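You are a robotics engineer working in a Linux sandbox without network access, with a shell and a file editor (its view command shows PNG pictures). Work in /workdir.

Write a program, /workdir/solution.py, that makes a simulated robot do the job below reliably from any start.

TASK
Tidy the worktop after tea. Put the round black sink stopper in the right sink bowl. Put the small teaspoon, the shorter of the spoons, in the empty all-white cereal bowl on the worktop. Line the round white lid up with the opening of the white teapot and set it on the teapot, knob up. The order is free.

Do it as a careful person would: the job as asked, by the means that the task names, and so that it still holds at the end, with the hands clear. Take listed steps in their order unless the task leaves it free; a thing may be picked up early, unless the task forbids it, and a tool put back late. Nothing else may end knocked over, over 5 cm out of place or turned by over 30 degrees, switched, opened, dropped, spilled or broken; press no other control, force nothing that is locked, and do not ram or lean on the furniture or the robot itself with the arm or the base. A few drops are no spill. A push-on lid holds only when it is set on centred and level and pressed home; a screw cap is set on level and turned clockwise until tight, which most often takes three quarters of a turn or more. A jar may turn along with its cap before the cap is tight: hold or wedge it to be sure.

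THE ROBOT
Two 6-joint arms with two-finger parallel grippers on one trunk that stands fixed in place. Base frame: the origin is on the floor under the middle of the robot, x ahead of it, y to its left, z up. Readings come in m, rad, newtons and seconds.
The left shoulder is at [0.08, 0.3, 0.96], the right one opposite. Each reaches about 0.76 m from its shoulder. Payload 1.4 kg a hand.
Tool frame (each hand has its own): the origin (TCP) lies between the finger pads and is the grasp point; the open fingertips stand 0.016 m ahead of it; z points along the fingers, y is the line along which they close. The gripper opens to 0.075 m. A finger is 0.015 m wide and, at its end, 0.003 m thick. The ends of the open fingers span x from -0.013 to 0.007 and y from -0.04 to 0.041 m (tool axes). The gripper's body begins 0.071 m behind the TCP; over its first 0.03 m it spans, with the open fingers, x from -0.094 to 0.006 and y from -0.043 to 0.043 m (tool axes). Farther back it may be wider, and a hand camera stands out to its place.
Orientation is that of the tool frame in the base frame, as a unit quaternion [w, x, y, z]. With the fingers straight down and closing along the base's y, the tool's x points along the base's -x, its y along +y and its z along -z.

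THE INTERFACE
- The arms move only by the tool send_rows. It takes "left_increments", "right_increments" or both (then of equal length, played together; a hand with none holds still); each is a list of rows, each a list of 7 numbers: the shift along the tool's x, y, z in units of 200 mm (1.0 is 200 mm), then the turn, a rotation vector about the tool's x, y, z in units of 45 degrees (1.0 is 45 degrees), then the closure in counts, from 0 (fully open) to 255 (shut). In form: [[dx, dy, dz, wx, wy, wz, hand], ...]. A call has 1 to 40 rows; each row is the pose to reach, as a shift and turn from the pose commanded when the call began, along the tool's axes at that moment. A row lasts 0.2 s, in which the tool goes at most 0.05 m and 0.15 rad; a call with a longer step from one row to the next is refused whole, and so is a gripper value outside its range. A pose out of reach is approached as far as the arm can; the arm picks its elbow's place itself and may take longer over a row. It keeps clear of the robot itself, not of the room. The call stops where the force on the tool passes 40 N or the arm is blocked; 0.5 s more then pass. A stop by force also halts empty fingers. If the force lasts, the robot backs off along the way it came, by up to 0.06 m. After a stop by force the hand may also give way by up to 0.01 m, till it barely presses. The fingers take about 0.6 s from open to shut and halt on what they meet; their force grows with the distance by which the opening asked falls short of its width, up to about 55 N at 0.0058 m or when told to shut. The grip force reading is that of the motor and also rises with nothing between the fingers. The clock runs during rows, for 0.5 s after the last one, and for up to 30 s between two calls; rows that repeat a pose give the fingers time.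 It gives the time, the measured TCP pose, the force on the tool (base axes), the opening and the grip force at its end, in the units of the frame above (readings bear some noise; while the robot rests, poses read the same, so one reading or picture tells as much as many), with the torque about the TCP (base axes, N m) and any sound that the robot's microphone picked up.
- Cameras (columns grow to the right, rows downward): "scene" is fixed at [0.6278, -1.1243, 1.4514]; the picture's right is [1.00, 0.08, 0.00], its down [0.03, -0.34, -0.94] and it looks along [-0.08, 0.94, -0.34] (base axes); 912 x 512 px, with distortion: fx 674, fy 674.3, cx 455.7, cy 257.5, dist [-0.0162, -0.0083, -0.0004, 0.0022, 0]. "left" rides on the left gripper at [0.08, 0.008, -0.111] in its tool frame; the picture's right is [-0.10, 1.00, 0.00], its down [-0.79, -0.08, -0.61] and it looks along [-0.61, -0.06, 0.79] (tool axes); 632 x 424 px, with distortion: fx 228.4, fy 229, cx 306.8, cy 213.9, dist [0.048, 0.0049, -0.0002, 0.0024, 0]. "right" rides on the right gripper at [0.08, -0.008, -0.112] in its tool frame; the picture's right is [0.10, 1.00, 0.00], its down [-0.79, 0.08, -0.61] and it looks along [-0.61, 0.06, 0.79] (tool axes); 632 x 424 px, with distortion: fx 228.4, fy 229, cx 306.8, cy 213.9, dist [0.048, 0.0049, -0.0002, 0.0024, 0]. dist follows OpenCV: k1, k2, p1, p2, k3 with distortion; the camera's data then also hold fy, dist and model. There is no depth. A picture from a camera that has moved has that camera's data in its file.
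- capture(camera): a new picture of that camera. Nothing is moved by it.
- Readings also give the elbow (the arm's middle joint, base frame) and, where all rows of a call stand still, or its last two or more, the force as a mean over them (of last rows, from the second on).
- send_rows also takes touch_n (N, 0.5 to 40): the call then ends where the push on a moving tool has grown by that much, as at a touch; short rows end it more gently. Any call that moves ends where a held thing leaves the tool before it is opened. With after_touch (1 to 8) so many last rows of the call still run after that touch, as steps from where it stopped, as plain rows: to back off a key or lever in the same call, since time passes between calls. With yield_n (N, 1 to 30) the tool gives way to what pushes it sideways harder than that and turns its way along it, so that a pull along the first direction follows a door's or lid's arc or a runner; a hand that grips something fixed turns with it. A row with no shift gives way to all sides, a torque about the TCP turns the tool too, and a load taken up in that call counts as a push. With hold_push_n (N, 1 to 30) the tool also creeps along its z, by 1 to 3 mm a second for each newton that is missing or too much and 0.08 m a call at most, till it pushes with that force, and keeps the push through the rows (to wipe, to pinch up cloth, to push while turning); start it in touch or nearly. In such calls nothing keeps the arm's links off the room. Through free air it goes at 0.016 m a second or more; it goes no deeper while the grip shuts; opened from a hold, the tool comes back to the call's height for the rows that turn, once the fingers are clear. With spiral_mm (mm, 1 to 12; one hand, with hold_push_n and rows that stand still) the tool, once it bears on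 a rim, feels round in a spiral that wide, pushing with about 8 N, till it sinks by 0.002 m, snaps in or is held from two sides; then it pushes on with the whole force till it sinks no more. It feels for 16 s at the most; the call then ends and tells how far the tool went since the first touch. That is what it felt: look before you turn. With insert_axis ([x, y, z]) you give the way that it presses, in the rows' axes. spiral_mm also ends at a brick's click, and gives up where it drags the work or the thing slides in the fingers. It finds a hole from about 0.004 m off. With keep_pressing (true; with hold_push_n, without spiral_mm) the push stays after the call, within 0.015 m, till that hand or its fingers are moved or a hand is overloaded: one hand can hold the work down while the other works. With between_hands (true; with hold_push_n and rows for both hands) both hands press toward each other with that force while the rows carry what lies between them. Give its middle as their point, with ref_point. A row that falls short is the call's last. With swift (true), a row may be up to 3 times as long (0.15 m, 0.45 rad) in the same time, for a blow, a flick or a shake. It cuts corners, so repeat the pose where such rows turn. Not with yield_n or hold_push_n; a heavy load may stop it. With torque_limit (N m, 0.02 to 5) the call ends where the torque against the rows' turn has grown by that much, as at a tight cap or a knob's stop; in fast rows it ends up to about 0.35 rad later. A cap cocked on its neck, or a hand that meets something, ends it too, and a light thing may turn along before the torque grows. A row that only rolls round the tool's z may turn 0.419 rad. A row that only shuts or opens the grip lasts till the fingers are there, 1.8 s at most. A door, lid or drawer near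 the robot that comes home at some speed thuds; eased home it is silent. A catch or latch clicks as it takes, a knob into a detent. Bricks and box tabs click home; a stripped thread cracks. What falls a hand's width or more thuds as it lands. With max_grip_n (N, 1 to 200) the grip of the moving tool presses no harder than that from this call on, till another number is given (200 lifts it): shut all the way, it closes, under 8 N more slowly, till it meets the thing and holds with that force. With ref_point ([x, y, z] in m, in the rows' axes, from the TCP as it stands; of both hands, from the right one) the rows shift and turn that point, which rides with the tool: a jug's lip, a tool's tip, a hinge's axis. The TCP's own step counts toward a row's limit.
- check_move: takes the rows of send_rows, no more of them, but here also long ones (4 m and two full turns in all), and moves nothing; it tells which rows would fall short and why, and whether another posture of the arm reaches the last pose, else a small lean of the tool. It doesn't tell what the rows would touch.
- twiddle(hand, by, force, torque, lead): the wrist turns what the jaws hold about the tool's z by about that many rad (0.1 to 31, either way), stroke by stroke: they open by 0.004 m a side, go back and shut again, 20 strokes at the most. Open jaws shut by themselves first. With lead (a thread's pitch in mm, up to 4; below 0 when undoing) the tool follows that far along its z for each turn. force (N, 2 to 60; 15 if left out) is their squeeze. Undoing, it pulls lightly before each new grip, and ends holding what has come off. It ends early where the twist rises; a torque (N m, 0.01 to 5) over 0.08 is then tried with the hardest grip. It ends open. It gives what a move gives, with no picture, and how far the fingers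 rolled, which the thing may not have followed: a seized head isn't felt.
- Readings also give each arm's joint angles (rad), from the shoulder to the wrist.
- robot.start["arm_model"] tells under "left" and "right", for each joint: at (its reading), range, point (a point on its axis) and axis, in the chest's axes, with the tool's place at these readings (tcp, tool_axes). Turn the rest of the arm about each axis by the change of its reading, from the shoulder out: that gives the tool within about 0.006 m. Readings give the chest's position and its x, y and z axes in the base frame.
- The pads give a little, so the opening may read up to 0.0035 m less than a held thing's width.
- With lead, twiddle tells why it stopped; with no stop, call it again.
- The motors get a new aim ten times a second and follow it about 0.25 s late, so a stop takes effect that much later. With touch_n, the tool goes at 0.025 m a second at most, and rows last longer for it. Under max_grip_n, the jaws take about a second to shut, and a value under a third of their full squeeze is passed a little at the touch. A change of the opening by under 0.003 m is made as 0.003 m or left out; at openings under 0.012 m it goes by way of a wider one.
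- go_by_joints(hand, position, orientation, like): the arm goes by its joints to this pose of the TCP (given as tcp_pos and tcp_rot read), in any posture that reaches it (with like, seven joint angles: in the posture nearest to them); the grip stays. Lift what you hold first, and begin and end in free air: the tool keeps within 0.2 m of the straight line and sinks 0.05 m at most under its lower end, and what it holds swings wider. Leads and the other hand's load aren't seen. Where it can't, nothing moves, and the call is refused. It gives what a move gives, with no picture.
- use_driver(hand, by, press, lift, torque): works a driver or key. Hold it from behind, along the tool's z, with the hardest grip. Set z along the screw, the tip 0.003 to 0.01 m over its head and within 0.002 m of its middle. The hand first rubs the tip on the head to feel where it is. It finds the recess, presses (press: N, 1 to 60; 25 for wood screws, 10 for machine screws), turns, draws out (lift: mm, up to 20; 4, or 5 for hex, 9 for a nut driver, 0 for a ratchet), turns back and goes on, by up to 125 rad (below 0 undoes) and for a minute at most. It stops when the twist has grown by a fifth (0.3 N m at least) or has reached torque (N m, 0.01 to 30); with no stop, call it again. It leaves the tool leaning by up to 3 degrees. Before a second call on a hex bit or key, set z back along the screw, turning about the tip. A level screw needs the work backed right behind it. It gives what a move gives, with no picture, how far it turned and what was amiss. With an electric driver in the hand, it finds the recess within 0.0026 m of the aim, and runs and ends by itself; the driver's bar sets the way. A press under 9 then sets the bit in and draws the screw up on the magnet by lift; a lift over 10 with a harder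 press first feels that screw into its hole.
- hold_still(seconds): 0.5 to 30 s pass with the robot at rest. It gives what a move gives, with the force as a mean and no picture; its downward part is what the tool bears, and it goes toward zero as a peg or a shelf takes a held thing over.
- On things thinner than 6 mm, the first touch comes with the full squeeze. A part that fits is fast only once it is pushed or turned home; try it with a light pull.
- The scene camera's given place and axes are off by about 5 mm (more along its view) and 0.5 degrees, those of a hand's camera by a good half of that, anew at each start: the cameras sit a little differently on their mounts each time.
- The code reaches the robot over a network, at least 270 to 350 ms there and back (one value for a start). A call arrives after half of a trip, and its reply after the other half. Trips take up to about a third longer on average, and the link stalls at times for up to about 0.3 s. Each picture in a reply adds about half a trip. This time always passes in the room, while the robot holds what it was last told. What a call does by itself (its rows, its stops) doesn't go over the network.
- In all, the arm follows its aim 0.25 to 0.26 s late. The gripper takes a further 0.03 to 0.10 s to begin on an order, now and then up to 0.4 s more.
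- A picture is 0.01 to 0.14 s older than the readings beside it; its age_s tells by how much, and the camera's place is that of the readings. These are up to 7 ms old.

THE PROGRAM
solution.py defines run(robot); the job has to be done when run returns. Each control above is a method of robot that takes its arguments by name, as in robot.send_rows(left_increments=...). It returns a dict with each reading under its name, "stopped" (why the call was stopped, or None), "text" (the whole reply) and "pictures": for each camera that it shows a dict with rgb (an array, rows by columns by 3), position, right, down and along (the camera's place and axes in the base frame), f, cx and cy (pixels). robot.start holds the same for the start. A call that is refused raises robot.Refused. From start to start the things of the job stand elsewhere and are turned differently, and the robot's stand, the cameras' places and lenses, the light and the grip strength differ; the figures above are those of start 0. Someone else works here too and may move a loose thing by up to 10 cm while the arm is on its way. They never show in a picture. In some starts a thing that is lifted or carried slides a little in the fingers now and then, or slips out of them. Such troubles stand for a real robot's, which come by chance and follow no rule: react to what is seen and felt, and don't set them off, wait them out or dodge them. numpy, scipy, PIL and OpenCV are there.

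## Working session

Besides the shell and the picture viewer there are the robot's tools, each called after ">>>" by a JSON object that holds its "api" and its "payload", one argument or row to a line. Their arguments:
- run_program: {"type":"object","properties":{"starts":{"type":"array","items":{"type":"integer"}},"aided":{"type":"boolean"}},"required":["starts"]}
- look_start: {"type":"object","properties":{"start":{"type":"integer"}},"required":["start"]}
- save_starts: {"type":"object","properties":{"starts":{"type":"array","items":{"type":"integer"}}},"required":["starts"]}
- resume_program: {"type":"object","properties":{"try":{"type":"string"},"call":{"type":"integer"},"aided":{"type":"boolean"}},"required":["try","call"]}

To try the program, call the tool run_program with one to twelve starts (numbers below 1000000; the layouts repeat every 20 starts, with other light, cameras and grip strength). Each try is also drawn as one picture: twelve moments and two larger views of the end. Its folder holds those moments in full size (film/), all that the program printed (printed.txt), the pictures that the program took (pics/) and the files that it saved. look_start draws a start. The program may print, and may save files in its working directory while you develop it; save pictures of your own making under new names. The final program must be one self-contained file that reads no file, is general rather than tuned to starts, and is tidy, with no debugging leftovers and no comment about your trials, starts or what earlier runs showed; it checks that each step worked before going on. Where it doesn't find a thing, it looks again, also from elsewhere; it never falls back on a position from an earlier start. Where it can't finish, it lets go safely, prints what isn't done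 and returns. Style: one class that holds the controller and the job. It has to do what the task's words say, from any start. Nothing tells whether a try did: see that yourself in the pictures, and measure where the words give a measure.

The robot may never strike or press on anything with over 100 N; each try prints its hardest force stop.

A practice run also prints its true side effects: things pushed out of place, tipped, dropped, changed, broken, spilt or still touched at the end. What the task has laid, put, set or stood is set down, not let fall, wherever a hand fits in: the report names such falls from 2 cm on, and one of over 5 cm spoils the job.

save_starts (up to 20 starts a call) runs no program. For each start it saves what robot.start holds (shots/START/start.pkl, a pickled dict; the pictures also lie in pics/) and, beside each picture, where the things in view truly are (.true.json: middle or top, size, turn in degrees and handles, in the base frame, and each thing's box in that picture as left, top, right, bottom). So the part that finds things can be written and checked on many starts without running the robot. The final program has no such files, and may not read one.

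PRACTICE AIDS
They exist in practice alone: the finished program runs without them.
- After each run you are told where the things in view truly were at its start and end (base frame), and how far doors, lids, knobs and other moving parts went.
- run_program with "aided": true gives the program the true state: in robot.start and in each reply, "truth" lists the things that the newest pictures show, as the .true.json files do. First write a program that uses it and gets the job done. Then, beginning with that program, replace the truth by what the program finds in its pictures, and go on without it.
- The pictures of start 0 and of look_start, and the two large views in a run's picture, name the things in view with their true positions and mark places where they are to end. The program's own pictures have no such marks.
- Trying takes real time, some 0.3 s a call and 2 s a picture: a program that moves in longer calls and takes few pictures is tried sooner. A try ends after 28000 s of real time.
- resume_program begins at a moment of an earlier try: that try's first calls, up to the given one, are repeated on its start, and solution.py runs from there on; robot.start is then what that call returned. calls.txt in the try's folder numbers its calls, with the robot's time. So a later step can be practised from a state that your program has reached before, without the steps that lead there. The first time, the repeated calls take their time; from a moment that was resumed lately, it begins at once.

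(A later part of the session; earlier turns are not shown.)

```bash
cd /workdir/dev; cat p3_marks.py p4_room.py; cat build.py devtail.py
```

```text
from p2_vision import *

# The teaspoon from its handle's end to its head's tip: distance from its middle, half width, height.
SPOON = np.array([[-.066, .003, .002], [-.055, .003, .002], [-.043, .003, .003], [-.03, .002, .004], [-.018, .002, .007],
                  [-.006, .002, .01], [.006, .002, .012], [.018, .002, .012],
                  [.03, .007, .01], [.039, .011, .009], [.048, .012, .009], [.057, .01, .009], [.065, .005, .009]])
YAWS = np.radians(np.arange(0, 360, 6))


def busyness(view):
    """From 0 on the smooth worktop to 1 on edges and glints."""
    shade = np.log(view.grey + 0.1)
    slope = cv2.GaussianBlur(np.hypot(cv2.Sobel(shade, -1, 1, 0), cv2.Sobel(shade, -1, 0, 1)), (0, 0), 0.8) ** 2
    return slope / (slope + 9 * np.median(slope) + 0.04)


def spoon_match(views, masks, places, rots):
    """At each pose, how much busier the pictures are on the spoon than on the even worktop beside it and beyond its ends."""
    inner = np.stack([SPOON * [1, side, 1] for side in (-1, 0, 1)], 1)
    outer = np.stack([(SPOON + [0, gap, 0]) * [1, side, 1] for side, gap in ((-1, .012), (1, .012))], 1)
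    ends = np.array([[-.082, 0, .002], [-.09, 0, .002], [.082, 0, .009], [.09, 0, .009]])
    points = places[:, None] + np.vstack([inner.reshape(-1, 3), outer.reshape(-1, 3), ends]) @ rots.transpose(0, 2, 1)
    total, weight = 0, 0.5
    for view, mask in zip(views, masks):
        busy, grey, seen = np.moveaxis(sample(np.dstack([busyness(view), view.grey, mask]), project(view, points)), -1, 0)
        sides = grey[:, 39:65].reshape(-1, 13, 2) + 0.05
        busy[:, 39:65] += np.clip(0.7 - sides / sides.max(-1, keepdims=True), 0, 0.5).reshape(-1, 26) * 2
        seen = seen * (0.4 / np.linalg.norm(places - view.pos, axis=1, keepdims=True)) ** 3
        total, weight = total + busy * seen, weight + seen
    busy, unseen = total / weight, 0.5 / weight
    on = busy[:, :39].reshape(-1, 13, 3).mean(-1) + 0.3 * unseen[:, :39].reshape(-1, 13, 3).mean(-1)
    beside = (busy + 0.3 * unseen)[:, 39:]
    ridge = on - beside[:, :26].reshape(-1, 13, 2).mean(-1)
    handle, head = ridge[:, :8].mean(-1), ridge[:, 8:].mean(-1)
    return (handle + head + np.minimum(handle, head)) / 3 - 0.2 * beside[:, 26:].mean(-1)


def detect_spoon(views, masks, places):
    """The teaspoon's best pose on the worktop, from candidate places about 8 mm apart."""
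    def match(poses):
        return spoon_match(views, masks, np.c_[poses[:, :2], np.full(len(poses), TOP)], about(2, poses[:, 2]))

    middles = places + 0.009 * UP
    busy = np.max([sample(cv2.dilate(busyness(view), np.ones((5, 5))) * mask, project(view, middles)) for view, mask in zip(views, masks)], 0)
    places = places[np.argsort(-busy)[:1200]]
    poses = np.c_[np.repeat(places[:, :2], len(YAWS) // 2, 0), np.tile(YAWS[::2], len(places))]
    scores = np.concatenate([match(part) for part in np.array_split(poses, len(poses) // 4000 + 1)])
    poses = poses[np.argsort(-scores)[:40]]
    for size in (1, 1, 0.5, 0.5, 0.25, 0.25):
        trials = poses[:, None] + size * grid(*[[-1, 0, 1]] * 3) * [0.004, 0.004, 0.08]
        scores = match(trials.reshape(-1, 3)).reshape(len(poses), -1)
        poses = trials[np.arange(len(poses)), scores.argmax(1)]
    x, y, yaw = poses[scores.max(1).argmax()]
    return Record(place=np.array([x, y, TOP]), rot=about(2, yaw), quality=scores.max())


def filled(view, bowl):
    """Whether a picture shows something lying on the bowl's smooth floor."""
    disc = bowl + np.vstack([circle(radius, .008, int(2500 * radius)) for radius in np.arange(.003, .018, .002)])
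    at_rim = disc + (view.pos - disc) * 0.06 / (view.pos[2] - disc[:, 2:])
    pixels = project(view, disc[np.linalg.norm((at_rim - bowl)[:, :2], axis=1) < 0.066])
    return len(pixels) > len(disc) / 2 and sample(busyness(view) * open_part(view), pixels).mean() > 0.22


def direction(name, fits):
    """How a thing is turned, give or take half a turn: by the stopper's fin, or by the teapot's spout and handle."""
    rots, scores = about(2, YAWS / 2).transpose(0, 2, 1)[:, None], 0
    for fit in fits if name in ("stopper", "teapot") else []:
        view, place = fit.view, true_place(fit)
        if name == "stopper":
            patch = grid(np.arange(-.019, .0191, .002), np.arange(-.002, .0021, .001), [.0155])[:, None] + np.outer([0, -1, 1], [0, .0022, 0])
            shade = np.log(sample(view.grey, project(view, place + patch @ rots)) + 0.05).reshape(len(rots), -1, 5, 3)
            steps = shade[..., :1] - shade[..., 1:]
            score = np.tanh(np.maximum(steps.min(-1), -steps.max(-1)).clip(0) / 0.2).mean(1).max(1)
        else:
            line = np.array([[.085, 0, .05], [.1, 0, .07], [.11, 0, .085], [.12, 0, .1], [.095, 0, .09], [.115, 0, .065]])
            patch = np.vstack([line, line * [-1, 1, 1]])[:, None] + np.outer([0, -1, 1], [0, .028, 0])
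            white = sample(view.white, project(view, place + patch @ rots))
            score = np.tanh((white[..., :1] - white[..., 1:]).min(-1) / 0.2).mean(1)
        scores = scores + score * unit(view.pos - place)[2] ** 3 / np.linalg.norm(view.pos - place) ** 2
    return about(2, YAWS[np.argmax(scores)] / 2)
from p3_marks import *

# Things as rings round upright axes: distance along the thing, height, radius of the ring and of its tube.
BODIES = {
    "stopper": np.array([[0, .009, .036, .008], [0, .008, .02, .008], [0, .008, 0, .008]]),
    "lid": np.array([[0, .008, .035, .008], [0, .011, .02, .011], [0, .012, 0, .012], [0, .032, 0, .009]]),
    "bowl": np.array([[0, height + .002, .98 * radius, .003] for radius, height in [(0, 0), (.013, 0), *PROFILES["bowl"][:-1]]]),
    "teapot": np.array([[0, .058, .022, .05], [0, .092, .034, .028]] + [[side * reach, height, 0, size] for side in (-1, 1)
                       for reach, height, size in ((.085, .045, .025), (.105, .075, .022), (.122, .103, .014))]),
    "spoon": np.array([[a, height, 0, width + .002] for a, width, height in SPOON[::2]])}
# Where the fingers take each thing: how far along it, the height of the lowest fingertip corner, how far from the
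# TCP, the opening to come with, and the widths that show a good hold. Then the tool's attitudes to try, as heading,
# tilt and lean in degrees, the best tilt, and how much it costs to be askew, off that tilt and leaning.
GRIPS = {
    "stopper": Record(ahead=0, height=.003, depth=.016, opening=.024, widths=(.0007, .006), tilt=10, costs=(4, .5, 4),
                      attitudes=grid([-15, 0, 15, 165, 180, 195], np.arange(-15, 36, 10), [-12, 0, 12])),
    "spoon": Record(ahead=-.003, height=-.001, depth=.008, opening=.03, widths=(.0007, .008), tilt=15, costs=(3, .5, 40),
                    attitudes=grid([-24, -12, 0, 12, 24, 156, 168, 180, 192, 204], np.arange(-25, 66, 10), [-20, -10, -5, 0, 5, 10, 20])),
    "lid": Record(ahead=0, height=.026, depth=.006, opening=.05, widths=(.014, .022), tilt=82, costs=(0, 12, 0),
                  attitudes=grid(np.arange(0, 360, 10), [10, 25, 40, 55, 66, 74, 78, 82, 86, 90, 94], [0]))}
LID_SEAT = 0.11


def rings(name, place, rot):
    """A thing's rings as middle, radius and tube radius."""
    body = BODIES[name]
    return np.c_[place + (body[:, :2] @ rot.T[::2]), body[:, 2:]]


def balls_of(name, place, rot):
    """A thing as balls: centre and radius."""
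    around = np.vstack([circle(radius, height, 10 if radius else 1) + [ahead, 0, 0] for ahead, height, radius, _ in BODIES[name]])
    return np.c_[place + around @ rot.T, np.repeat(BODIES[name][:, 3], np.where(BODIES[name][:, 2] > 0, 10, 1))]


def hull(arm, joints, opening, load=None):
    """Balls that wrap the arm and what it holds: their centres for each set of joint angles, and their radii."""
    ends, rots = link_frames(arm, joints)
    rows = [(link, np.linspace(first, last, count)) for link, first, last, count in ARM_HULL]
    rows += [(link, (np.linspace(first, last, count) + [0, opening / 2, 0, 0]) * [1, side, 1, 1])
             for link, first, last, count in FINGER_HULL for side in (-1, 1)]
    rows += [(4, balls_of(load.name, load.place, load.rot))] if load else []
    centres = [ends[link][..., None, :] + balls[:, :3] @ np.swapaxes(rots[link], -1, -2) for link, balls in rows]
    return np.concatenate(centres, -2), np.concatenate([balls[:, 3] for _, balls in rows])


def box_distance(points, low, high):
    beyond = np.maximum(low - points, points - high)
    return np.linalg.norm(np.maximum(beyond, 0), axis=-1) + np.minimum(beyond.max(-1), 0)


def room_distance(points, sink):
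    """How far points are from the worktop, the sink's walls and floor, and the fixtures."""
    points = points - sink * [1, 1, 0]
    height = points[..., 2]
    inside = 0.1 - box_distance(points[..., :2], [-.086, -.085], [.09, .073]) - 0.24 * np.maximum(TOP - height, 0)
    basin = np.minimum(np.hypot(inside, np.maximum(height - TOP, 0)), height - SINK_FLOOR)
    distance = np.where(inside > 0, basin, box_distance(points, [FRONT_EDGE, -2, 0], [1, 2, TOP]))
    return np.min([distance] + [box_distance(points, low, high) for low, high in FIXTURES], 0)


def ring_distance(points, obstacles):
    distance = np.ones(points.shape[:-1])
    for x, y, z, radius, tube in obstacles:
        distance = np.minimum(distance, np.hypot(np.hypot(points[..., 0] - x, points[..., 1] - y) - radius, points[..., 2] - z) - tube)
    return distance


def grasps(name, thing):
    """Tool poses that take a thing, and how awkward each is."""
    grip = GRIPS[name]
    heading, tilt, lean = np.radians(grip.attitudes).T
    rot = attitude(heading, tilt, lean)
    pos = np.array([grip.ahead, 0, 0]) - grip.depth * rot[..., 2]
    pos[:, 2] = grip.height - (rot[:, 2] @ grid([-.006, .006], [-.008, .008], [.016]).T).min(-1)
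    faults = np.c_[np.sin(heading), tilt - np.radians(grip.tilt), lean]
    return Record(pos=thing.place + pos @ thing.rot.T, rot=thing.rot @ rot, cost=faults ** 2 @ grip.costs)


def held(name, thing, pos, rot):
    """A thing's pose in the frame of a tool that takes it. The pads bring it to their middle, and square a flat grip up."""
    load = Record(name=name, place=(thing.place - pos) @ rot * [1, 0, 1], rot=rot.T @ thing.rot)
    if name != "lid":
        length = unit(load.rot[:, 0] * [1, 0, 1])
        width = np.array([0, np.sign(load.rot[1, 1]), 0])
        load.rot = np.c_[length, width, np.cross(length, width)]
    return load


def flat(thing):
    """The pose in which a thing comes to lie on the worktop below its present one."""
    return Record(place=np.r_[thing.place[:2], TOP], rot=about(2, np.arctan2(thing.rot[1, 0], thing.rot[0, 0])))


def sink_berths(sink):
    """Poses for the stopper on the flat floor of the sink, and the heights above them that the way down passes."""
    x, y, turn, tilt, lean = grid([-.085, -.07, -.055], [-.04, 0, .04], np.arange(0, 6.2, np.pi / 12), [0, -.13, -.26], [-.13, 0, .13]).T
    lift = 0.034 * np.hypot(tilt, lean)
    return Record(place=sink * [1, 1, 0] + np.c_[x, y, SINK_FLOOR + lift], rot=about(1, tilt) @ about(0, lean) @ about(2, turn),
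                  cost=2 * np.hypot(tilt, lean) + 2 * abs(y) + 4 * abs(x + .085), heights=[0, .04], least_tilt=0.0)


def bowl_berths(bowl):
    """Poses for the spoon with its head down in the bowl and its handle on the rim."""
    turn, slope, roll = grid(np.arange(0, 6.2, np.pi / 12), np.radians([20, 27, 33, 40]), np.radians([-30, -15, 0, 15, 30])).T
    rot = about(2, turn) @ about(1, slope) @ about(0, roll)
    rim = bowl - 0.072 * level(turn) + 0.072 * UP
    return Record(place=rim + rot[..., 0] * (0.138 * np.cos(slope) - 0.066)[:, None], rot=rot,
                  cost=4 * (slope - np.radians(33)) ** 2 + roll ** 2, heights=[0, .03, .07], least_tilt=0.0)


def level_berths(place, least_tilt=0.0):
    """Poses for a round thing that is to stand level at a place."""
    turn = np.radians(np.arange(0, 360, 4))
    return Record(place=np.tile(place, (len(turn), 1)), rot=about(2, turn), cost=0 * turn, heights=[0, .016, .032], least_tilt=least_tilt)


def teapot_berths(teapot):
    """Poses for the lid in the teapot's opening. The hand has to lie nearly flat for its camera to see under the lid."""
    return level_berths(teapot + LID_SEAT * UP, least_tilt=np.radians(76))
import sys,re
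parts=[open(f'/workdir/dev/{n}.py').read() for n in('p1_geometry','p2_vision','p3_marks','p4_room','p5_job')]
src=parts[0].rstrip()+''.join('\n\n\n'+re.sub(r'^from p\d\w+ import \*\n+','',p).rstrip() for p in parts[1:])+'\n'
if len(sys.argv)>1: src+='\n\n'+open('/workdir/dev/devtail.py').read()+(open(sys.argv[2]).read() if len(sys.argv)>2 else '')
open('/workdir/solution.py','w').write(src); compile(src,'solution.py','exec'); print(len(src.splitlines()),'lines')
import pickle, time, traceback, copy, sys
np.set_printoptions(suppress=True, precision=3, linewidth=200)
NM={'stopper':'sink stopper','lid':'teapot lid','bowl':'cereal bowl','teapot':'teapot','spoon':'teaspoon','sink':'right sink bowl'}
TR=[]
def tr(*a): TR.append(' '.join(map(str,a)))
def callers(): return '/'.join(f.name for f in traceback.extract_stack() if f.name in vars(Tidier) and f.name not in('run','picture','attempt'))
class Spy:
    def __init__(s,r): s.r=r; s.start=r.start; s.Refused=r.Refused; s.n=0; s.pic=None; s.truth={}; s.calls=[]; s.last=None
    def __getattr__(s,k):
        def f(**a):
            o=getattr(s.r,k)(**a); s.n+=1
            if k=='capture': s.pic=o['pictures'][a['camera']]; s.last=o.get('truth')
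            for t in (o.get('truth') or []) if k=='capture' else []:
                if 'centre' in t and t['name'] in NM.values():
                    old=s.truth.get(t['name']); s.truth[t['name']]=t
                    if old and np.linalg.norm(np.subtract(old['centre'],t['centre']))>.004 and not any(a.load and NM[a.load.name]==t['name'] for a in s.J.arms): tr(f'   [{s.n}] TRUTH',t['name'],old['centre'],'->',t['centre'],t['yaw'],t['tilt'])
            s.calls.append((k,callers(),{x:y for x,y in o.items() if x not in('pictures','text','arm_model','truth')}))
            if o.get('stopped') or any('reach' in x for x in o): tr(f'   [{s.n}] STOP',callers(),o['stopped'],[(x,o[x]) for x in o if 'reach' in x])
            for x in o:
                if 'sound' in x or 'hear' in x: tr(f'   [{s.n}] SOUND',callers(),x,o[x])
            return o
        return f
def mm(v): return str((np.array(v)*1e3).round(1).tolist()).replace(' ','')
class Dev(Tidier):
    log=[]
    def say(s,*a): tr(f'[{s.robot.n}]',*a)
    def picture(s,arm):
        v=super().picture(arm)
        s.log.append(dict(cam=arm.name,pic=s.robot.pic,tag=callers(),n=s.robot.n,truth=s.robot.last,state={k:x for k,x in s.reading.items() if k not in('pictures','text','truth','arm_model')},
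            offsets=arm.offsets.copy(),mount=arm.mount.copy(),things=copy.deepcopy(s.things),placed=copy.deepcopy(s.released),load=arm.load and Record(name=arm.load.name,place=arm.load.place.copy(),rot=arm.load.rot.copy()),sink=s.sink))
        return v
    def err(s,n):
        t=s.robot.truth.get(NM[n]); e=s.things[n]
        if not t: return f'{n} {e.place}'
        p=np.r_[t['centre'][:2],t['centre'][2]-t['size'][2]/2]+(.0044*level(np.radians(t['yaw'])) if n=='teapot' else 0)
        y=np.degrees(np.arctan2(e.rot[1,0],e.rot[0,0]))-t['yaw']-90*(n=='stopper'); m=360 if n=='spoon' else 180
        return f'{n} e{((e.place-p)*1e3).round().astype(int).tolist()}'.replace(', ',',')+(f' yaw{(y+m/2)%m-m/2:.0f}' if n in('spoon','stopper','teapot') else '')
    def survey(s):
        super().survey(); s.say('survey',len(s.log),s.sink[:2],' | '.join(map(s.err,s.things)))
    def look(s,arm,w):
        old=dict(s.things); r=super().look(arm,w)
        for n in s.things:
            if n!=w and s.things[n] is not old[n]: s.say('OTHER',s.err(n),f'q{s.things[n].quality:.2f}')
        s.say('look',f'#{len(s.log)-1}',arm.name[0],*((s.err(w),f'q{getattr(s.things[w],"quality",0):.2f} d{np.linalg.norm(s.things[w].place-arm.view.pos):.2f}') if r else (w,'MISSED'))); return r
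    def lower(s,arm,pos,rot):
        n=s.robot.n; r=super().lower(arm,pos,rot); s.say('lower',s.robot.n-n,mm(s.pose(arm)[0]-pos),'push',((tool_pose(arm,arm.aim+arm.offsets)[0]-s.pose(arm)[0])*1e3).round().astype(int),'F',np.round(s.reading[arm.name+'_contact_force']).astype(int)); return r
    def grip(s,arm,o):
        super().grip(arm,o)
        if o==0: s.say('grip',s.width(arm))
    def measure_lid(s,arm,view):
        a=arm.load.place; f=super().measure_lid(arm,view); s.say('lid in hand',f'#{len(s.log)-1}',*((mm(arm.load.place-a),f'pitch{np.degrees(np.arctan2(arm.load.rot[2,2],-arm.load.rot[0,2])):.0f} roll{np.degrees(arm.load.rot[1,2]):.0f}') if f else ('MISSED',))); return f
    def locate(s,n,views):
        super().locate(n,views)
        if len(s.log)>8: s.say('locate',s.err(n) if n in s.things else n+' NONE')
    def attempt(s,*step):
        import io,contextlib
        b=io.StringIO()
        with contextlib.redirect_stdout(b): r=super().attempt(*step)
        if b.getvalue(): s.say('FAIL',b.getvalue().strip()); print(b.getvalue().strip())
        return r
_pin=pinpoint
def pinpoint(name,view,mask,place,*a,**k):
    f=_pin(name,view,mask,place,*a,**k)
    if name in('rim','seam') or (name=='dish' and place[2]<.8): tr('     ',name,*((f'q{f.quality:.2f}',mm(f.place-place),f'tilt{np.degrees(np.arccos(f.rot[2,2])):.1f}') if f else ('MISSED',)))
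    return f
_fill=filled
def filled(v,b):
    r=_fill(v,b); tr('      filled',r,f's{unit(v.pos-b)[2]:.2f}'); return r
def run(robot):
    J=Dev(Spy(robot)); J.robot.J=J; t0=time.process_time()
    try: J.run()
    except Exception: traceback.print_exc(file=sys.stdout)
    J.say('end',J.reading['clock'],'cpu',round(time.process_time()-t0),'pics',len(J.log)); pickle.dump(J.log,open('log.pkl','wb')); pickle.dump(J.robot.calls,open('calls.pkl','wb')); open('trace.txt','w').write('\n'.join(TR)+'\n')
```

```bash
cd /workdir/dev; sed -n 1,370p p5_job.py
```

```text
from p4_room import *

# How high a hand waits over a grasp, and how high over the worktop the camera stands to look across the teapot's rim.
HOVER, PEEP = 0.045, 0.155
# How far each joint at least trails its command while it turns.
FRICTION = np.array([0, .01, .006, .006, 0, 0])
# For each thing, the sine of the angle from above at which it is best looked at, and the least quality of a true fit from there.
STEEPNESS = {"stopper": 0.85, "spoon": 0.8, "lid": 0.65, "bowl": 0.82, "teapot": 0.3}
QUALITY = {"stopper": 0.5, "spoon": 0.3, "lid": 0.6, "bowl": 0.6, "teapot": 0.5}


def around(place, span, step):
    steps = np.arange(-span, span + 1e-6, step)
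    return place + grid(steps, steps, [0])


def pinpoint(name, view, mask, place, rot=UPRIGHT, turn=0.01, spans=(0.012, 0.012, 0.008)):
    """The fit of fine edges close to a place, or None."""
    return detect(name, view, mask, place + grid(*[np.arange(-span, span + 1e-6, 0.002) for span in spans]), 0.0015, rot, turn)


def screened(points, eyes, things):
    """For each eye, which points lie behind one of the things."""
    hidden, ray = False, eyes[:, None] - points
    for name, thing in things.items():
        for radius, height in PROFILES[name][::2] if name in PROFILES else []:
            share = (thing.place[2] + height - points[:, 2:]) / np.maximum(ray[..., 2:], 1e-3)
            hidden |= (share[..., 0] > 0) & (np.linalg.norm((points + share * ray - thing.place)[..., :2], axis=-1) < radius)
    return hidden


def plain(view, places):
    """Which places a camera sees steeply enough, and from near enough, to tell where a thing stands."""
    ray = view.pos - places
    return (np.linalg.norm(ray, axis=-1) < 0.38) & (unit(ray)[..., 2] > 0.4)


def perched(thing):
    """Whether a thing lies on the teapot rather than on the worktop."""
    return thing.place[2] > TOP + LID_SEAT / 2


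def agreed(fits):
    """The strongest group of sightings that lie close together."""
    places = np.array([true_place(fit) for fit in fits]).reshape(-1, 3)
    near = np.linalg.norm(places[:, None] - places, axis=-1) < 0.07
    votes = near @ np.array([fit.worth for fit in fits]) ** 3
    return [fit for fit, close in zip(fits, near[votes.argmax()]) if close] if fits else []


def first_sightings(view):
    """What an uncalibrated picture seems to show."""
    fits, bodies, heights = [], [], TOP + np.array([-.025, 0, .025])
    for name in ("teapot", "bowl", "lid", "stopper", "sink"):
        x, y = ((.55, .8), (.1, .42)) if name == "sink" else ((.3, .84), (-.46, .45))
        fit = detect(name, view, open_part(view, bodies), grid(np.arange(*x, .01), np.arange(*y, .01), heights), .008, turn=.05)
        if fit and (name != "teapot" or fit.quality > 0.5):
            fit.key = name
            fits.append(fit)
            bodies += [solid(name, fit.place)] if name in PROFILES else []
    return fits


class Tidier:
    """The controller of the two arms, and the job."""

    def __init__(self, robot):
        self.robot, self.reading = robot, dict(robot.start)
        self.random = np.random.default_rng(0)
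        self.sink, self.lid_berth = None, None
        self.things, self.released = {}, {}
        self.arms = [Record(name=name, base=np.array([.06, y, .96]), offsets=np.zeros(6), mount=np.zeros(6),
                            opening=OPEN, load=None, parked=False) for name, y in (("right", -.3), ("left", .3))]
        for arm in self.arms:
            arm.aim = self.joints(arm)

    # Moving

    def read_pose(self, arm):
        w, x, y, z = self.reading[f"{arm.name}_tcp_rot"]
        return np.array(self.reading[f"{arm.name}_tcp_pos"]), Rotation.from_quat([x, y, z, w]).as_matrix()

    def joints(self, arm):
        return solve_joints(arm, *self.read_pose(arm)) + arm.offsets

    def pose(self, arm):
        return tool_pose(arm, self.joints(arm))

    def width(self, arm):
        return self.reading[f"{arm.name}_gripper_width"]

    def play(self, arm, path):
        """Send the arm through joint angles, one set to a row."""
        arm.parked = False
        for part in np.array_split(path - arm.offsets, (len(path) + 19) // 20):
            (pos, rot), (places, rots) = tool_pose(arm, arm.aim), tool_pose(arm, part)
            rows = np.c_[(places - pos) @ rot / 0.2, Rotation.from_matrix(rot.T @ rots).as_rotvec() / (np.pi / 4),
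                         np.full(len(part), 255 * (1 - arm.opening / OPEN))]
            reply = self.robot.send_rows(**{f"{arm.name}_increments": rows.tolist()})
            self.reading.update(reply)
            arm.aim = part[-1]
            if reply["stopped"] or any("out of reach" in key for key in reply):
                self.anchor(arm)
                if reply["stopped"] or abs(arm.aim + arm.offsets - path[-1]).max() > 0.08:
                    raise RuntimeError(reply["stopped"] or "a pose is out of reach")
                return

    def anchor(self, arm):
        """After a move that ended early, make the commanded pose known again by commanding it outright."""
        pose = {"position": self.reading[f"{arm.name}_tcp_pos"], "orientation": self.reading[f"{arm.name}_tcp_rot"]}
        arm.aim = self.joints(arm) - arm.offsets
        self.reading.update(self.robot.go_by_joints(hand=arm.name, like=self.reading[f"{arm.name}_joint angles"], **pose))

    def follow(self, arm, stations, pace=1.0):
        """Go through joint angles by straight stretches, at an even pace."""
        stations = np.vstack([arm.aim + arm.offsets, stations])
        dense = np.vstack([np.linspace(first, last, 30) for first, last in zip(stations, stations[1:])])
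        pos, rot = tool_pose(arm, dense)
        steps = np.max([np.linalg.norm(np.diff(pos, axis=0), axis=1) / 0.03, np.linalg.norm(np.diff(rot, axis=0), axis=(1, 2)) / 0.16,
                        abs(np.diff(dense, axis=0)).max(1) / 0.1], 0)
        effort = np.r_[0, np.cumsum(steps + 1e-9)]
        marks = np.r_[np.linspace(0, effort[-1], int(effort[-1] / pace) + 2)[1:], effort[-1], effort[-1]]
        self.play(arm, np.transpose([np.interp(marks, effort, column) for column in dense.T]))

    def rise(self, arm, height, pace=0.4):
        """Go straight up or down, as far as the arm reaches."""
        pos, rot = self.pose(arm)
        stations = solve_joints(arm, pos + np.linspace(0, height, 12)[:, None] * UP, rot)
        self.follow(arm, stations[:1 + np.cumprod(slack(arm, stations[1:]) > -0.05).sum()], pace)

    def nudge(self, arm, goal):
        """One slow small step that makes up for how far the joints trail their command."""
        now, aim = self.joints(arm), arm.aim + arm.offsets
        lag, way = np.clip(aim - now, -0.05, 0.05), np.sign(goal - now) * (abs(goal - now) > 0.004)
        lag += way * np.maximum(FRICTION - way * lag, 0)
        self.play(arm, aim + np.outer([.15, .5, .85, 1, 1], goal + lag - aim))

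    def lower(self, arm, pos, rot):
        """Creep straight down to a pose, stopping early on what is in the way. Gives the height that is left."""
        left, stalls = self.pose(arm)[0][2] - pos[2], 0
        for _ in range(40):
            if left < 0.001 or stalls == 3:
                break
            step = min(left, 0.0025 + left / 12)
            goal = solve_joints(arm, pos + (left - step) * UP, rot)
            if slack(arm, goal) < -0.07:
                break
            self.nudge(arm, goal)
            before, left = left, self.pose(arm)[0][2] - pos[2]
            stalls = stalls + 1 if before - left < 0.25 * step else 0
        return left

    def grip(self, arm, opening):
        arm.opening = opening
        self.play(arm, np.tile(arm.aim + arm.offsets, (2, 1)))

    # Planning

    def clearance(self, arm, joints, handled=None):
        """The gap between the arm and everything else. With a thing to be handled, the fingertips may come close."""
        centres, radii = hull(arm, joints, GRIPS[handled].opening) if handled else hull(arm, joints, arm.opening, arm.load)
        other = self.arms[arm is self.arms[0]]
        other_centres, other_radii = hull(other, self.joints(other), other.opening)
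        obstacles = [np.c_[other_centres, 0 * other_radii, other_radii + 0.025][::4]]
        obstacles += [rings(name, thing.place, thing.rot) for name, thing in {**self.things, **self.released}.items() if name != handled]
        room = room_distance(centres, self.sink)
        if handled:
            room += np.maximum(0.034 - np.linalg.norm(centres - tool_pose(arm, joints)[0][..., None, :], axis=-1), 0)
        elif arm.load:
            room[..., -1] = np.minimum(room[..., -1], centres[..., -1, 0] - self.sink[0] - FRONT_EDGE + 0.03)
        room[..., 14:] = np.minimum(room, box_distance(centres, [-1, -1, 0], [.13, 1, 1.02]))[..., 14:]
        return (np.minimum(room, ring_distance(centres, np.vstack(obstacles))) - radii).min(-1)

    def ease(self, arm, name, pos, rot, heights):
        """How freely the arm stands at each tool pose and straight above it, and how near it is; -inf where it can't.

        With the load already in hand, tighter poses will do than while the grasp is being chosen."""
        joints, leeway = solve_joints(arm, pos + np.array(heights)[:, None, None] * UP, rot), 0.25 if arm.load else 0
        free = np.minimum((slack(arm, joints).min(0) - 0.02) / 0.15, 1)
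        good = free > -leeway
        free[good] = np.minimum(free[good], (self.clearance(arm, joints[:, good], name).min(0) - 0.004) / 0.016)
        detour = np.linalg.norm(joints[-1] - self.joints(arm), axis=1)
        return np.where(free > -leeway, 2 * np.sign(free) * np.sqrt(abs(free)) - 0.1 * detour, -np.inf)

    def choose_berth(self, arm, load, berths):
        """The best tool pose for setting down a load, and its merit."""
        rot = berths.rot @ load.rot.T
        pos = berths.place - rot @ load.place
        merit = self.ease(arm, load.name, pos, rot, berths.heights) - berths.cost
        best = merit.argmax()
        return Record(arm=arm, pos=pos[best], rot=rot[best], merit=merit[best], height=berths.heights[-1])

    def choose_grasp(self, name, thing, berths):
        """The best arm and tool pose for taking a thing so that it can be set down at one of the berths, or None."""
        ways, options, best = grasps(name, thing), [], None
        for arm in self.arms:
            merit = self.ease(arm, name, ways.pos, ways.rot, [0, HOVER / 2, HOVER]) - ways.cost
            options += [Record(arm=arm, pos=pos, rot=rot, merit=own, height=HOVER)
                        for pos, rot, own in zip(ways.pos, ways.rot, merit) if own > -np.inf and -rot[2, 2] <= np.cos(berths.least_tilt)]
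        for option in sorted(options, key=lambda option: -option.merit):
            if best and option.merit + 1.7 < best.merit:
                break
            option.merit += self.choose_berth(option.arm, held(name, thing, option.pos, option.rot), berths).merit
            if option.merit > (best.merit if best else -np.inf):
                best = option
        return best

    def route(self, arm, goal):
        """Stations of a way to the given joint angles that keeps clear of everything and, if it can, a load upright."""
        ends = np.array([arm.aim + arm.offsets, goal])
        tight = self.clearance(arm, ends) - 0.003
        for margin, sway in ((0.03, 0.1), (0.018, 0.3), (0.018, 3), (0.008, 3)):
            nodes = ends[0] + self.random.choice([0, 0, .3, .5, .7, 1, 1], (3000, 1)) * (ends[1] - ends[0])
            nodes += self.random.normal(size=nodes.shape) * self.random.uniform(0.05, 0.45, (len(nodes), 1))
            raised = ends[:, None] + grid([0], [-.1, -.2, -.3, -.45, -.6], [0], [0, .15, .3, .5], [0], [0])
            nodes = np.vstack([ends, *raised, nodes])
            tilt = np.arccos(tool_pose(arm, nodes)[1][:, 2] @ arm.load.rot[:, 2] * 0.9999) if arm.load else np.zeros(len(nodes))
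            nodes = nodes[(slack(arm, nodes) > 0) & (tilt < tilt[:2].max() + sway)][:600]
            nodes = np.vstack([ends, nodes[self.clearance(arm, nodes) > margin][:140]])
            lengths = np.linalg.norm((nodes[:, None] - nodes) * [2, 2, 1.5, 1, .7, .5], axis=-1) + 0.1
            cleared = set()
            for _ in range(400):
                before, way = dijkstra(lengths, indices=1, return_predecessors=True)[1], [0]
                while before[way[-1]] >= 0:
                    way.append(before[way[-1]])
                if len(way) == 1:
                    break
                for i, j in set(zip(way, way[1:])) - cleared:
                    path = np.linspace(nodes[i], nodes[j], int(lengths[i, j] / 0.04) + 2)
                    needed = np.minimum(margin, (tight + 0.05 * np.linalg.norm(path[:, None] - ends, axis=-1)).min(1))
                    if (self.clearance(arm, path) < needed).any():
                        lengths[i, j] = lengths[j, i] = np.inf
                        break
                    cleared.add((i, j))
                else:
                    return nodes[way[1:]]
        raise RuntimeError("there is no clear way for the arm")

    def travel(self, arm, goal):
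        """Take the arm to the given joint angles, with the other arm out of the way."""
        other = self.arms[arm is self.arms[0]]
        if slack(arm, goal) < -0.05:
            raise RuntimeError("a pose is out of reach")
        if not other.parked:
            self.park(other)
        for station in self.route(arm, goal):
            self.follow(arm, station, 0.7 if arm.load else 1)

    def park(self, arm):
        for station in self.route(arm, mirrored(arm, PARKED) + arm.offsets):
            self.follow(arm, station)
        arm.parked = True

    # Looking

    def picture(self, arm):
        reply = self.robot.capture(camera=arm.name)
        self.reading.update(reply)
        arm.view = make_view(arm, reply["pictures"][arm.name], self.read_pose(arm), self.width(arm))
        return arm.view

    def sight(self, view, name, place):
        """The mask of a picture in which a thing near a place may show: free of the gripper, its load and nearer things."""
        nearer = [solid(other, thing.place) for other, thing in self.things.items() if other != name and other in PROFILES
                  and (place is None or np.linalg.norm(thing.place - view.pos) < np.linalg.norm(place - view.pos))]
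        load = view.arm.load
        if load:
            balls = balls_of(load.name, load.place, load.rot)
            nearer.append(view.tcp + (balls[:, None, :3] + balls[:, None, 3:] * np.r_[np.eye(3), -np.eye(3)]).reshape(-1, 3) @ view.tool.T)
        return open_part(view, nearer)

    def worktop(self, name, gap=0.0, margin=0.015):
        """The places where a thing could be, so far clear of the others and of the front edge. Only the spoon fits under them."""
        places = self.sink + grid(np.arange(FRONT_EDGE + margin, .17, .008), np.arange(-.74, .25, .008), [0])
        places = places[abs(room_distance(places + 0.03 * UP, self.sink) - 0.03) < 0.001]
        others = [rings(other, thing.place, thing.rot) for other, thing in self.things.items() if other not in (name, "spoon")]
        distance = ring_distance(places + 0.03 * UP, np.vstack(others + [np.empty((0, 5))]))
        return places[distance > gap + (-0.01 if name == "spoon" else 0.025)]

    def look_round(self, swing):
        """Pictures of the worktop from both hands, with their lookouts swung a little to one side."""
        views = []
        for arm in self.arms:
            move = self.follow if self.sink is None else self.travel
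            for joints in SURVEY + swing * np.array([1, 0, 0, 1, 1, 1]):
                move(arm, mirrored(arm, joints) + arm.offsets)
                views.append(self.picture(arm))
            move(arm, mirrored(arm, PARKED) + arm.offsets)
            arm.parked = True
        return views

    def locate(self, name, views):
        """Note a thing's pose where several pictures agree on it."""
        masks, places = [self.sight(view, name, None) for view in views], self.worktop(name)
        if name == "spoon":
            spoon = detect_spoon(views, masks, places)
            if spoon.quality > 0.16:
                self.things[name] = spoon
            return
        fits = agreed([fit for view, mask in zip(views, masks) if (fit := detect(name, view, mask, places, 0.008))])
        if len(fits) > 1:
            x, y, _ = np.median([fit.place for fit in fits], 0)
            self.things[name] = Record(place=np.array([x, y, TOP]), rot=direction(name, fits))

    def survey(self):
        """Look round with both hands, find the sink and the things, and calibrate the arms on them."""
        for arm in self.arms:
            pos = self.pose(arm)[0]
            if pos[2] < 1:
                self.follow(arm, solve_joints(arm, np.array([pos[0] - 0.02, pos[1], 1]), attitude(0, 0.1)))
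        views, sightings = [], []
        for swing in (0, 0.1, -0.1):
            views += self.look_round(swing)
            for arm in self.arms:
                find_mount(arm, [view for view in views if view.arm is arm])
            for view in views[-2 * len(SURVEY):]:
                place_camera(view)
                sightings += first_sightings(view)
            groups = {}
            for name in ("sink", "teapot", "bowl", "lid", "stopper"):
                group = agreed([fit for fit in sightings if fit.key == name and all(
                    np.linalg.norm((fit.place - others[0].place)[:2]) > (0.13 if key == "sink" else 0.06) for key, others in groups.items())])
                if len(group) > 1:
                    groups[name] = sorted(group, key=lambda fit: -fit.worth)
            if len(groups) == 5:
                break
        if "sink" not in groups or len(groups) < 3:
            raise RuntimeError("the sink and the things on the worktop were not found")
        places = calibrate(self.arms, sum(groups.values(), []))
        for span, step in ((0.03, 0.006), (0.012, 0.004)):
            self.things = {name: Record(place=place, rot=UPRIGHT) for name, place in places.items() if name != "sink"}
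            sightings = []
            for view in views:
                for name, place in places.items():
                    mask = self.sight(view, name, None if name == "sink" else place)
                    fit = detect("worktop" if name == "sink" else name, view, mask, around(place, span, step), step, turn=0.02)
                    if fit:
                        fit.key = name
                        sightings.append(fit)
            places.update(calibrate(self.arms, sightings))
        self.sink = places.pop("sink")
        for name, place in places.items():
            self.things[name] = Record(place=place, rot=direction(name, [fit for fit in sightings if fit.key == name]))
        self.locate("spoon", views)

    def viewpoint(self, arm, name, thing, near, tried):
        """Joint angles near the given ones at which the camera has a thing in full sight, close by and away from places tried."""
        others = {key: other for key, other in self.things.items() if key != name}
        view, balls = Record(**{**vars(arm.view), "opening": self.width(arm)}), balls_of(name, thing.place, thing.rot)
        middle, mask = balls[:, :3].mean(0), self.sight(view, name, view.pos)
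        outline = balls[:, :3] + (balls[:, 3:] + 0.012) * unit(balls[:, :3] - middle)
        best = np.array([near, mirrored(arm, PARKED)])
        for spread in (0.5, 0.3, 0.15, 0.08):
            joints = self.random.choice(best, 2500) + spread * self.random.normal(size=(2500, 6)) * [.5, .7, .7, 1, 1, 1]
            joints = np.vstack([best, joints])
            joints = joints[slack(arm, joints) > 0.03]
            pos, rot = tool_pose(arm, joints)
            eyes = pos + rot @ view.seat
            seen = sample(mask, project(view, view.tcp + (outline - pos[:, None]) @ rot @ view.tool.T)) > screened(outline, eyes, others)
            cost = (0.6 * np.linalg.norm(joints - near, axis=1) + 8 * np.maximum(STEEPNESS[name] - unit(eyes - middle)[:, 2], 0)
                    + 8 * (1 - seen.mean(1)) + 10 * np.maximum(np.linalg.norm(eyes - middle, axis=1) - 0.2, 0)
                    + 20 * sum(np.maximum(0.12 - np.linalg.norm(eyes - eye, axis=1), 0) for eye in tried))
            order = np.argsort(cost)[:800]
            cost = cost[order] + 500 * np.maximum(0.03 - self.clearance(arm, joints[order]), 0)
            best = joints[order[np.argsort(cost)[:25]]]
        if self.clearance(arm, best[0]) < 0.02:
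            raise RuntimeError(f"there is no room to look at the {name}")
        return best[0]

    def spot(self, name, view, places, step):
```

```bash
cd /workdir/dev; sed -n 371,740p p5_job.py
```

```text
        """A thing's pose among the given places, going by one picture; or None."""
        mask = self.sight(view, name, None if name == "spoon" else places.mean(0))
        if name == "spoon":
            spoon = detect_spoon([view], [mask], places)
            return spoon if spoon.quality > QUALITY[name] and plain(view, spoon.place) else None
        fit = detect(name, view, mask, places, step)
        if name == "stopper":
            dish = pinpoint("dish", view, mask, np.r_[fit.place[:2], TOP] if fit else places.mean(0))
            fit = dish if dish and dish.quality > 0.55 else fit
        if fit and fit.quality > QUALITY[name] and abs(fit.place[2] - TOP) < 0.015:
            ray = unit(fit.place - view.pos)
            return Record(place=fit.place + 0.5 * ray * ray[2] * (TOP - fit.place[2]), rot=direction(name, [fit]), quality=fit.quality)

    def look(self, arm, wanted):
        """Take a picture, place the wanted thing anew and note any other that has moved. Tells whether the wanted one shows."""
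        view, seen = self.picture(arm), False
        for name, thing in list(self.things.items()):
            pixels = project(view, balls_of(name, thing.place, thing.rot)[:, :3])
            if name != wanted and not (plain(view, thing.place) and sample(self.sight(view, name, thing.place), pixels).mean() > 0.9):
                continue
            found = self.spot(name, view, around(thing.place, 0.02, 0.005), 0.005)
            if not found or found.quality < 0.75:
                places = self.worktop(name)
                places = places[plain(view, places) & (np.linalg.norm(places - thing.place, axis=1) < 0.14)]
                rival = self.spot(name, view, places, 0.007) if len(places) else None
                found = rival if rival and (not found or rival.quality > found.quality + 0.03) else found
            if found and (name == wanted or (np.linalg.norm(found.place - thing.place) > 0.02 and found.quality > QUALITY[name] + 0.15)):
                if name == "teapot" and unit(view.pos - found.place)[2] < 0.8:
                    found.rot = thing.rot
                self.things[name] = found
                seen = seen or name == wanted
        return seen

    def known(self, name):
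        """A thing's pose, after looking round for it if need be."""
        for _ in range(2):
            if name not in self.things:
                self.locate(name, self.look_round(self.random.uniform(-0.1, 0.1)))
        if name not in self.things:
            raise RuntimeError(f"the {name} was not found")
        return self.things[name]

    def find(self, name, arm=None, near=None):
        """Look at a thing from close by until it shows where it is expected. After three misses, look round for it."""
        tried = []
        for _ in range(8):
            thing = self.known(name)
            looker = arm or self.arms[int(thing.place[1] > 0)]
            self.travel(looker, self.viewpoint(looker, name, thing, self.joints(looker) if near is None else near, tried))
            if not self.look(looker, name):
                tried.append(looker.view.pos)
                if len(tried) % 3 == 0:
                    del self.things[name]
            elif np.linalg.norm(self.things[name].place - thing.place) < 0.02:
                return
        raise RuntimeError(f"the {name} does not show clearly")

    def unmoved(self, arm, name):
        """Take another look at a thing. Tells whether it keeps its pose, as far as the picture shows."""
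        before = self.things[name]
        self.look(arm, name)
        agreement = self.things[name].rot[:, 0] @ before.rot[:, 0]
        return np.linalg.norm(self.things[name].place - before.place) < 0.012 and (agreement if name == "spoon" else abs(agreement)) > 0.96

    # Handling

    def holding(self, arm, name):
        low, high = GRIPS[name].widths
        return low < self.width(arm) < high

    def carried(self, arm):
        """The pose of the load in the room."""
        pos, rot = self.pose(arm)
        return Record(place=pos + rot @ arm.load.place, rot=rot @ arm.load.rot)

    def hover(self, stop):
        """Take an arm to just above a grasp or a berth."""
        self.travel(stop.arm, solve_joints(stop.arm, stop.pos + stop.height * UP, stop.rot))

    def reach_for(self, name, berths):
        """Bring a hand over a thing, going by fresh pictures. Gives the grasp."""
        for _ in range(5):
            planned = self.choose_grasp(name, self.known(name), berths)
            if not planned:
                self.find(name)
            elif not perched(self.things[name]):
                self.find(name, planned.arm, solve_joints(planned.arm, planned.pos + 0.06 * UP, planned.rot))
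            thing = self.things[name]
            grasp = self.choose_grasp(name, thing, berths)
            if not grasp:
                raise RuntimeError(f"the {name} is out of reach")
            if planned and grasp.arm is planned.arm:
                self.grip(grasp.arm, GRIPS[name].opening)
                self.hover(grasp)
                if name == "lid" or self.unmoved(grasp.arm, name):
                    grasp.pos = grasp.pos + self.things[name].place - thing.place
                    return grasp
                self.grip(grasp.arm, OPEN)
        raise RuntimeError(f"the {name} does not keep its place")

    def take(self, name, berths):
        """Pick a thing up so that it can be set down at one of the berths. Gives the arm that holds it."""
        grasp = self.reach_for(name, berths)
        arm = grasp.arm
        if self.lower(arm, grasp.pos, grasp.rot) > 0.008:
            raise RuntimeError(f"the fingers met something above the {name}")
        self.grip(arm, 0)
        if not self.holding(arm, name):
            self.released[name] = self.things.pop(name)
            self.grip(arm, GRIPS[name].opening)
            raise RuntimeError(f"the fingers missed the {name}")
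        arm.load = held(name, self.things.pop(name), *self.pose(arm))
        arm.load.origin = grasp
        self.rise(arm, HOVER, 0.25)
        if not self.holding(arm, name):
            raise RuntimeError(f"the {name} slipped out of the fingers")
        return arm

    def berth(self, arm, berths):
        berth = self.choose_berth(arm, arm.load, berths)
        if berth.merit == -np.inf:
            raise RuntimeError(f"the place for the {arm.load.name} is out of reach")
        return berth

    def aim_at(self, arm, name, berths_of):
        """With the load in hand, look at the thing that is to take it. Gives the berth."""
        berth = self.berth(arm, berths_of(self.known(name).place))
        self.find(name, arm, solve_joints(arm, berth.pos + (berth.height + 0.03) * UP, berth.rot))
        return self.berth(arm, berths_of(self.things[name].place))

    def let_go(self, arm, height):
        """Open the fingers, note where the load was left, and draw the hand straight up."""
        name = arm.load.name
        self.released[name], arm.load = self.carried(arm), None
        self.grip(arm, GRIPS[name].opening)
        self.rise(arm, height)
        self.grip(arm, OPEN)

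    def put(self, berth, beyond):
        """Lower the load until it is borne, going at most so far beyond its berth, and let go of it."""
        self.hover(berth)
        self.lower(berth.arm, berth.pos - beyond * UP, berth.rot)
        self.let_go(berth.arm, berth.height)

    def take_back(self, name):
        """Count a thing that has left the fingers as lying on the worktop again."""
        self.things[name] = flat(self.released.pop(name))

    def recover(self):
        """After a mishap: note where a load was lost, draw the hand up, and put back what it still holds."""
        for arm in self.arms:
            if arm.load and not self.holding(arm, arm.load.name):
                self.released[arm.load.name], arm.load = self.carried(arm), None
                self.grip(arm, 0.02)
            if arm.opening < OPEN:
                if self.pose(arm)[0][2] < TOP + 0.2:
                    self.rise(arm, HOVER)
                if arm.load:
                    self.put(arm.load.origin, 0.006)
                self.grip(arm, OPEN)

    def confirm(self, arm, name, thing, shows):
        """Whether some picture of a thing passes a test, looking from other places if the first one doesn't."""
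        tried = []
        for _ in range(3):
            self.travel(arm, self.viewpoint(arm, name, thing, self.joints(arm), tried))
            if shows(self.picture(arm)):
                return True
            tried.append(arm.view.pos)
        return False

    # The job

    def bring_stopper(self):
        berths = sink_berths(self.sink)
        self.put(self.berth(self.take("stopper", berths), berths), 0.03)

    def check_stopper(self):
        def shows(view):
            return pinpoint("dish", view, open_part(view), stopper.place, turn=0.03, spans=(0.03, 0.03, 0.01))

        x, y, _ = self.released["stopper"].place
        stopper = Record(place=np.array([x, y, SINK_FLOOR]), rot=UPRIGHT)
        if room_distance(np.array([x, y, TOP]), self.sink) < 0.001 or not self.confirm(self.arms[1], "stopper", stopper, shows):
            self.take_back("stopper")
            raise RuntimeError("the stopper does not show in the sink")

    def choose_pinch(self, stations):
        """The best arm and tool poses for dragging the spoon through poses, by its neck or by an end; or None."""
        options = []
        for ahead, cost in ((0, 0), (0.05, 0.3), (-0.045, 1)):
            ways = [grasps("spoon", Record(place=spoon.place + ahead * spoon.rot[:, 0], rot=spoon.rot)) for spoon in stations]
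            pos, rot = np.array([way.pos for way in ways]), np.array([way.rot for way in ways])
            for arm in self.arms:
                merit = np.min([self.ease(arm, "spoon", way.pos, way.rot, [0, HOVER]) for way in ways], 0) - ways[0].cost / 3 - cost
                best = merit.argmax()
                options.append(Record(arm=arm, pos=pos[0, best], rot=rot[0, best], merit=merit[best], height=HOVER,
                                      path=solve_joints(arm, pos[:, best] + 0.004 * UP, rot[:, best])))
        return max((option for option in options if option.merit > -np.inf), key=lambda option: option.merit, default=None)

    def draw_out_spoon(self, berths):
        """Drag the spoon over the worktop to a pose from which it can be taken to the bowl."""
        spoon, places = self.things["spoon"], self.worktop("spoon", 0.1, 0.07)
        places = places[np.argsort(np.linalg.norm(places - spoon.place, axis=1))]
        for place, turn in ((places[rank], turn) for rank in (0, 20, 60, 120) for turn in (0, 0.5, -0.5, 1, -1)):
            stations = [Record(place=spoon.place + share * (place - spoon.place), rot=spoon.rot @ about(2, part * turn))
                        for share, part in ((0, 0), (0.5, 0), (1, 0), (1, 0.5), (1, 1))]
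            grasp = self.choose_grasp("spoon", stations[-1], berths)
            if grasp and grasp.merit > 0 and (pinch := self.choose_pinch(stations)):
                break
        else:
            raise RuntimeError("the spoon is out of reach")
        self.grip(pinch.arm, 0.044)
        self.hover(pinch)
        self.lower(pinch.arm, pinch.pos, pinch.rot)
        self.grip(pinch.arm, 0)
        self.follow(pinch.arm, pinch.path, 0.2)
        self.things["spoon"] = stations[-1]
        self.grip(pinch.arm, 0.044)
        self.recover()

    def bring_spoon(self):
        berths = bowl_berths(self.known("bowl").place)
        if not self.choose_grasp("spoon", self.known("spoon"), berths):
            self.find("spoon")
        if not self.choose_grasp("spoon", self.things["spoon"], berths):
            self.draw_out_spoon(berths)
        arm = self.take("spoon", berths)
        for _ in range(4):
            berth = self.aim_at(arm, "bowl", bowl_berths)
            self.hover(berth)
            if self.unmoved(arm, "bowl"):
                return self.put(berth, 0.004)
        raise RuntimeError("the bowl does not keep its place")

    def check_spoon(self):
        def shows(view):
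            fit = self.spot("bowl", view, around(bowl.place, 0.02, 0.005), 0.005)
            return fit and filled(view, fit.place)

        bowl, arm = self.known("bowl"), self.arms[0]
        if np.linalg.norm((self.released["spoon"].place - bowl.place)[:2]) < 0.12:
            self.find("bowl", arm, self.joints(arm))
            bowl = self.things["bowl"]
            if filled(arm.view, bowl.place) or self.confirm(arm, "bowl", bowl, shows):
                return
        self.take_back("spoon")
        raise RuntimeError("the spoon does not show in the bowl")

    def bring_lid_nearer(self, berths):
        """Set the lid down by the front edge, where the hand can take it as flat as the reach to the teapot needs."""
        places = self.worktop("lid", 0.055, 0.055)
        places = places[places[:, 0] == places[0, 0]][::4]
        for place in sorted(places, key=lambda place: np.linalg.norm(place - self.things["lid"].place)):
            if self.choose_grasp("lid", Record(place=place, rot=UPRIGHT), berths):
                self.put(self.berth(self.take("lid", level_berths(place)), level_berths(place)), 0.008)
                return self.take_back("lid")
        raise RuntimeError("the teapot is out of reach")

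    def measure_lid(self, arm, view):
        """Note how the lid sits in the fingers, going by its underside. Tells whether that shows."""
        lid = self.carried(arm)
        fit = pinpoint("underside", view, open_part(view), lid.place - 0.004 * UP, lid.rot, 0.1, (0.012, 0.012, 0.012))
        if fit and fit.quality > 0.5:
            arm.load.place, arm.load.rot = (fit.place - view.tcp) @ view.tool, view.tool.T @ fit.rot
            return True
        return False

    def see_opening(self, view):
        """The teapot's open rim in a picture, or None."""
        rim = pinpoint("rim", view, self.sight(view, "teapot", view.pos), self.things["teapot"].place)
        return rim if rim and rim.quality > 0.6 else None

    def peep(self, berth, extra=0.0):
        """A picture from a little behind a berth on the teapot, with the camera just above the rim."""
        rot = berth.rot @ about(1, 0.15)
        height = TOP + PEEP + extra - (rot @ berth.arm.view.seat)[2]
        for back in (0.05, 0.07, 0.09):
            joints = solve_joints(berth.arm, np.r_[(berth.pos - back * berth.rot[:, 2])[:2], height], rot)
            if slack(berth.arm, joints) > 0:
                break
        self.travel(berth.arm, joints)
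        return self.picture(berth.arm)

    def line_up(self, arm):
        """Measure the teapot's rim and the lid in one picture, and hold the lid over the opening. Gives the berth."""
        for extra in (0, 0.015, 0.03):
            berth = self.berth(arm, teapot_berths(self.things["teapot"].place))
            view = self.peep(berth, extra)
            self.measure_lid(arm, view)
            if rim := self.see_opening(view):
                break
            self.aim_at(arm, "teapot", teapot_berths)
        else:
            raise RuntimeError("the teapot's opening does not show")
        self.things["teapot"].place, berths = rim.place, teapot_berths(rim.place)
        berths.cost = 10 * np.linalg.norm(berths.rot @ arm.load.rot.T - berth.rot, axis=(1, 2))
        self.lid_berth = berth = self.berth(arm, berths)
        self.hover(berth)
        if not self.measure_lid(arm, self.picture(arm)):
            raise RuntimeError("the lid has turned in the fingers")
        berth.pos = berths.place[0] - berth.rot @ arm.load.place
        return berth

    def bring_lid(self):
        berths = teapot_berths(self.known("teapot").place)
        if not perched(self.known("lid")) and not self.choose_grasp("lid", self.things["lid"], berths):
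            self.find("lid")
        if perched(self.things["lid"]) or not self.choose_grasp("lid", self.things["lid"], berths):
            self.bring_lid_nearer(berths)
        arm = self.take("lid", berths)
        for allowance in (0.003, 0.004, 0.005, 0.005):
            berth = self.line_up(arm)
            stop = self.lower(arm, berth.pos - 0.01 * UP, berth.rot) - 0.01
            if -0.007 < stop < allowance:
                return self.let_go(arm, berth.height)
            self.rise(arm, berth.height - stop)
        raise RuntimeError("the lid does not go into the teapot's opening")

    def check_lid(self):
        seat = self.known("teapot").place + LID_SEAT * UP
        if self.lid_berth and np.linalg.norm((self.released["lid"].place - seat)[:2]) < 0.06:
            for extra in (0, 0.015):
                view = self.peep(self.lid_berth, extra)
                seam = pinpoint("seam", view, open_part(view), seat, turn=0.1)
                if seam and seam.quality > 0.68 and np.linalg.norm((seam.place - seat) * [1, 1, 3]) < 0.012 and seam.rot[2, 2] > np.cos(0.052):
                    return
            if not self.see_opening(view):
                del self.released["lid"]
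                self.things["lid"] = Record(place=seat + 0.002 * UP + 0.006 * self.lid_berth.rot[:, 2] * [1, 1, 0], rot=UPRIGHT)
                raise RuntimeError("the lid sits askew on the teapot")
        self.take_back("lid")
        raise RuntimeError("the lid is not on the teapot yet")

    def attempt(self, *steps):
        """Do steps in turn, and tell whether they worked."""
        try:
            for step in steps:
                step()
        except (RuntimeError, self.robot.Refused) as trouble:
            print(f"Trouble: {trouble}.")
            return False
        return True

    def tidy(self, name, bring, check):
        """Bring a thing to its place and see that it is there, trying again after a mishap. Tells whether it is there."""
        for _ in range(6):
            if name not in self.released:
                self.attempt(self.recover, bring)
            if self.attempt(self.recover) and name in self.released and self.attempt(check):
                return True
        return False

    def run(self):
        jobs = {"the stopper is not in the sink": ("stopper", self.bring_stopper, self.check_stopper),
                "the teaspoon is not in the bowl": ("spoon", self.bring_spoon, self.check_spoon),
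                "the lid is not on the teapot": ("lid", self.bring_lid, self.check_lid)}
        left = list(jobs)
        if self.attempt(self.survey):
            left = [fault for fault, job in jobs.items() if not self.tidy(*job)]
            self.attempt(self.recover)
            for arm in self.arms:
                self.attempt(lambda: self.park(arm))
        print(f"Not done: {'; '.join(left)}." if left else "Done.")


def run(robot):
    Tidier(robot).run()
```

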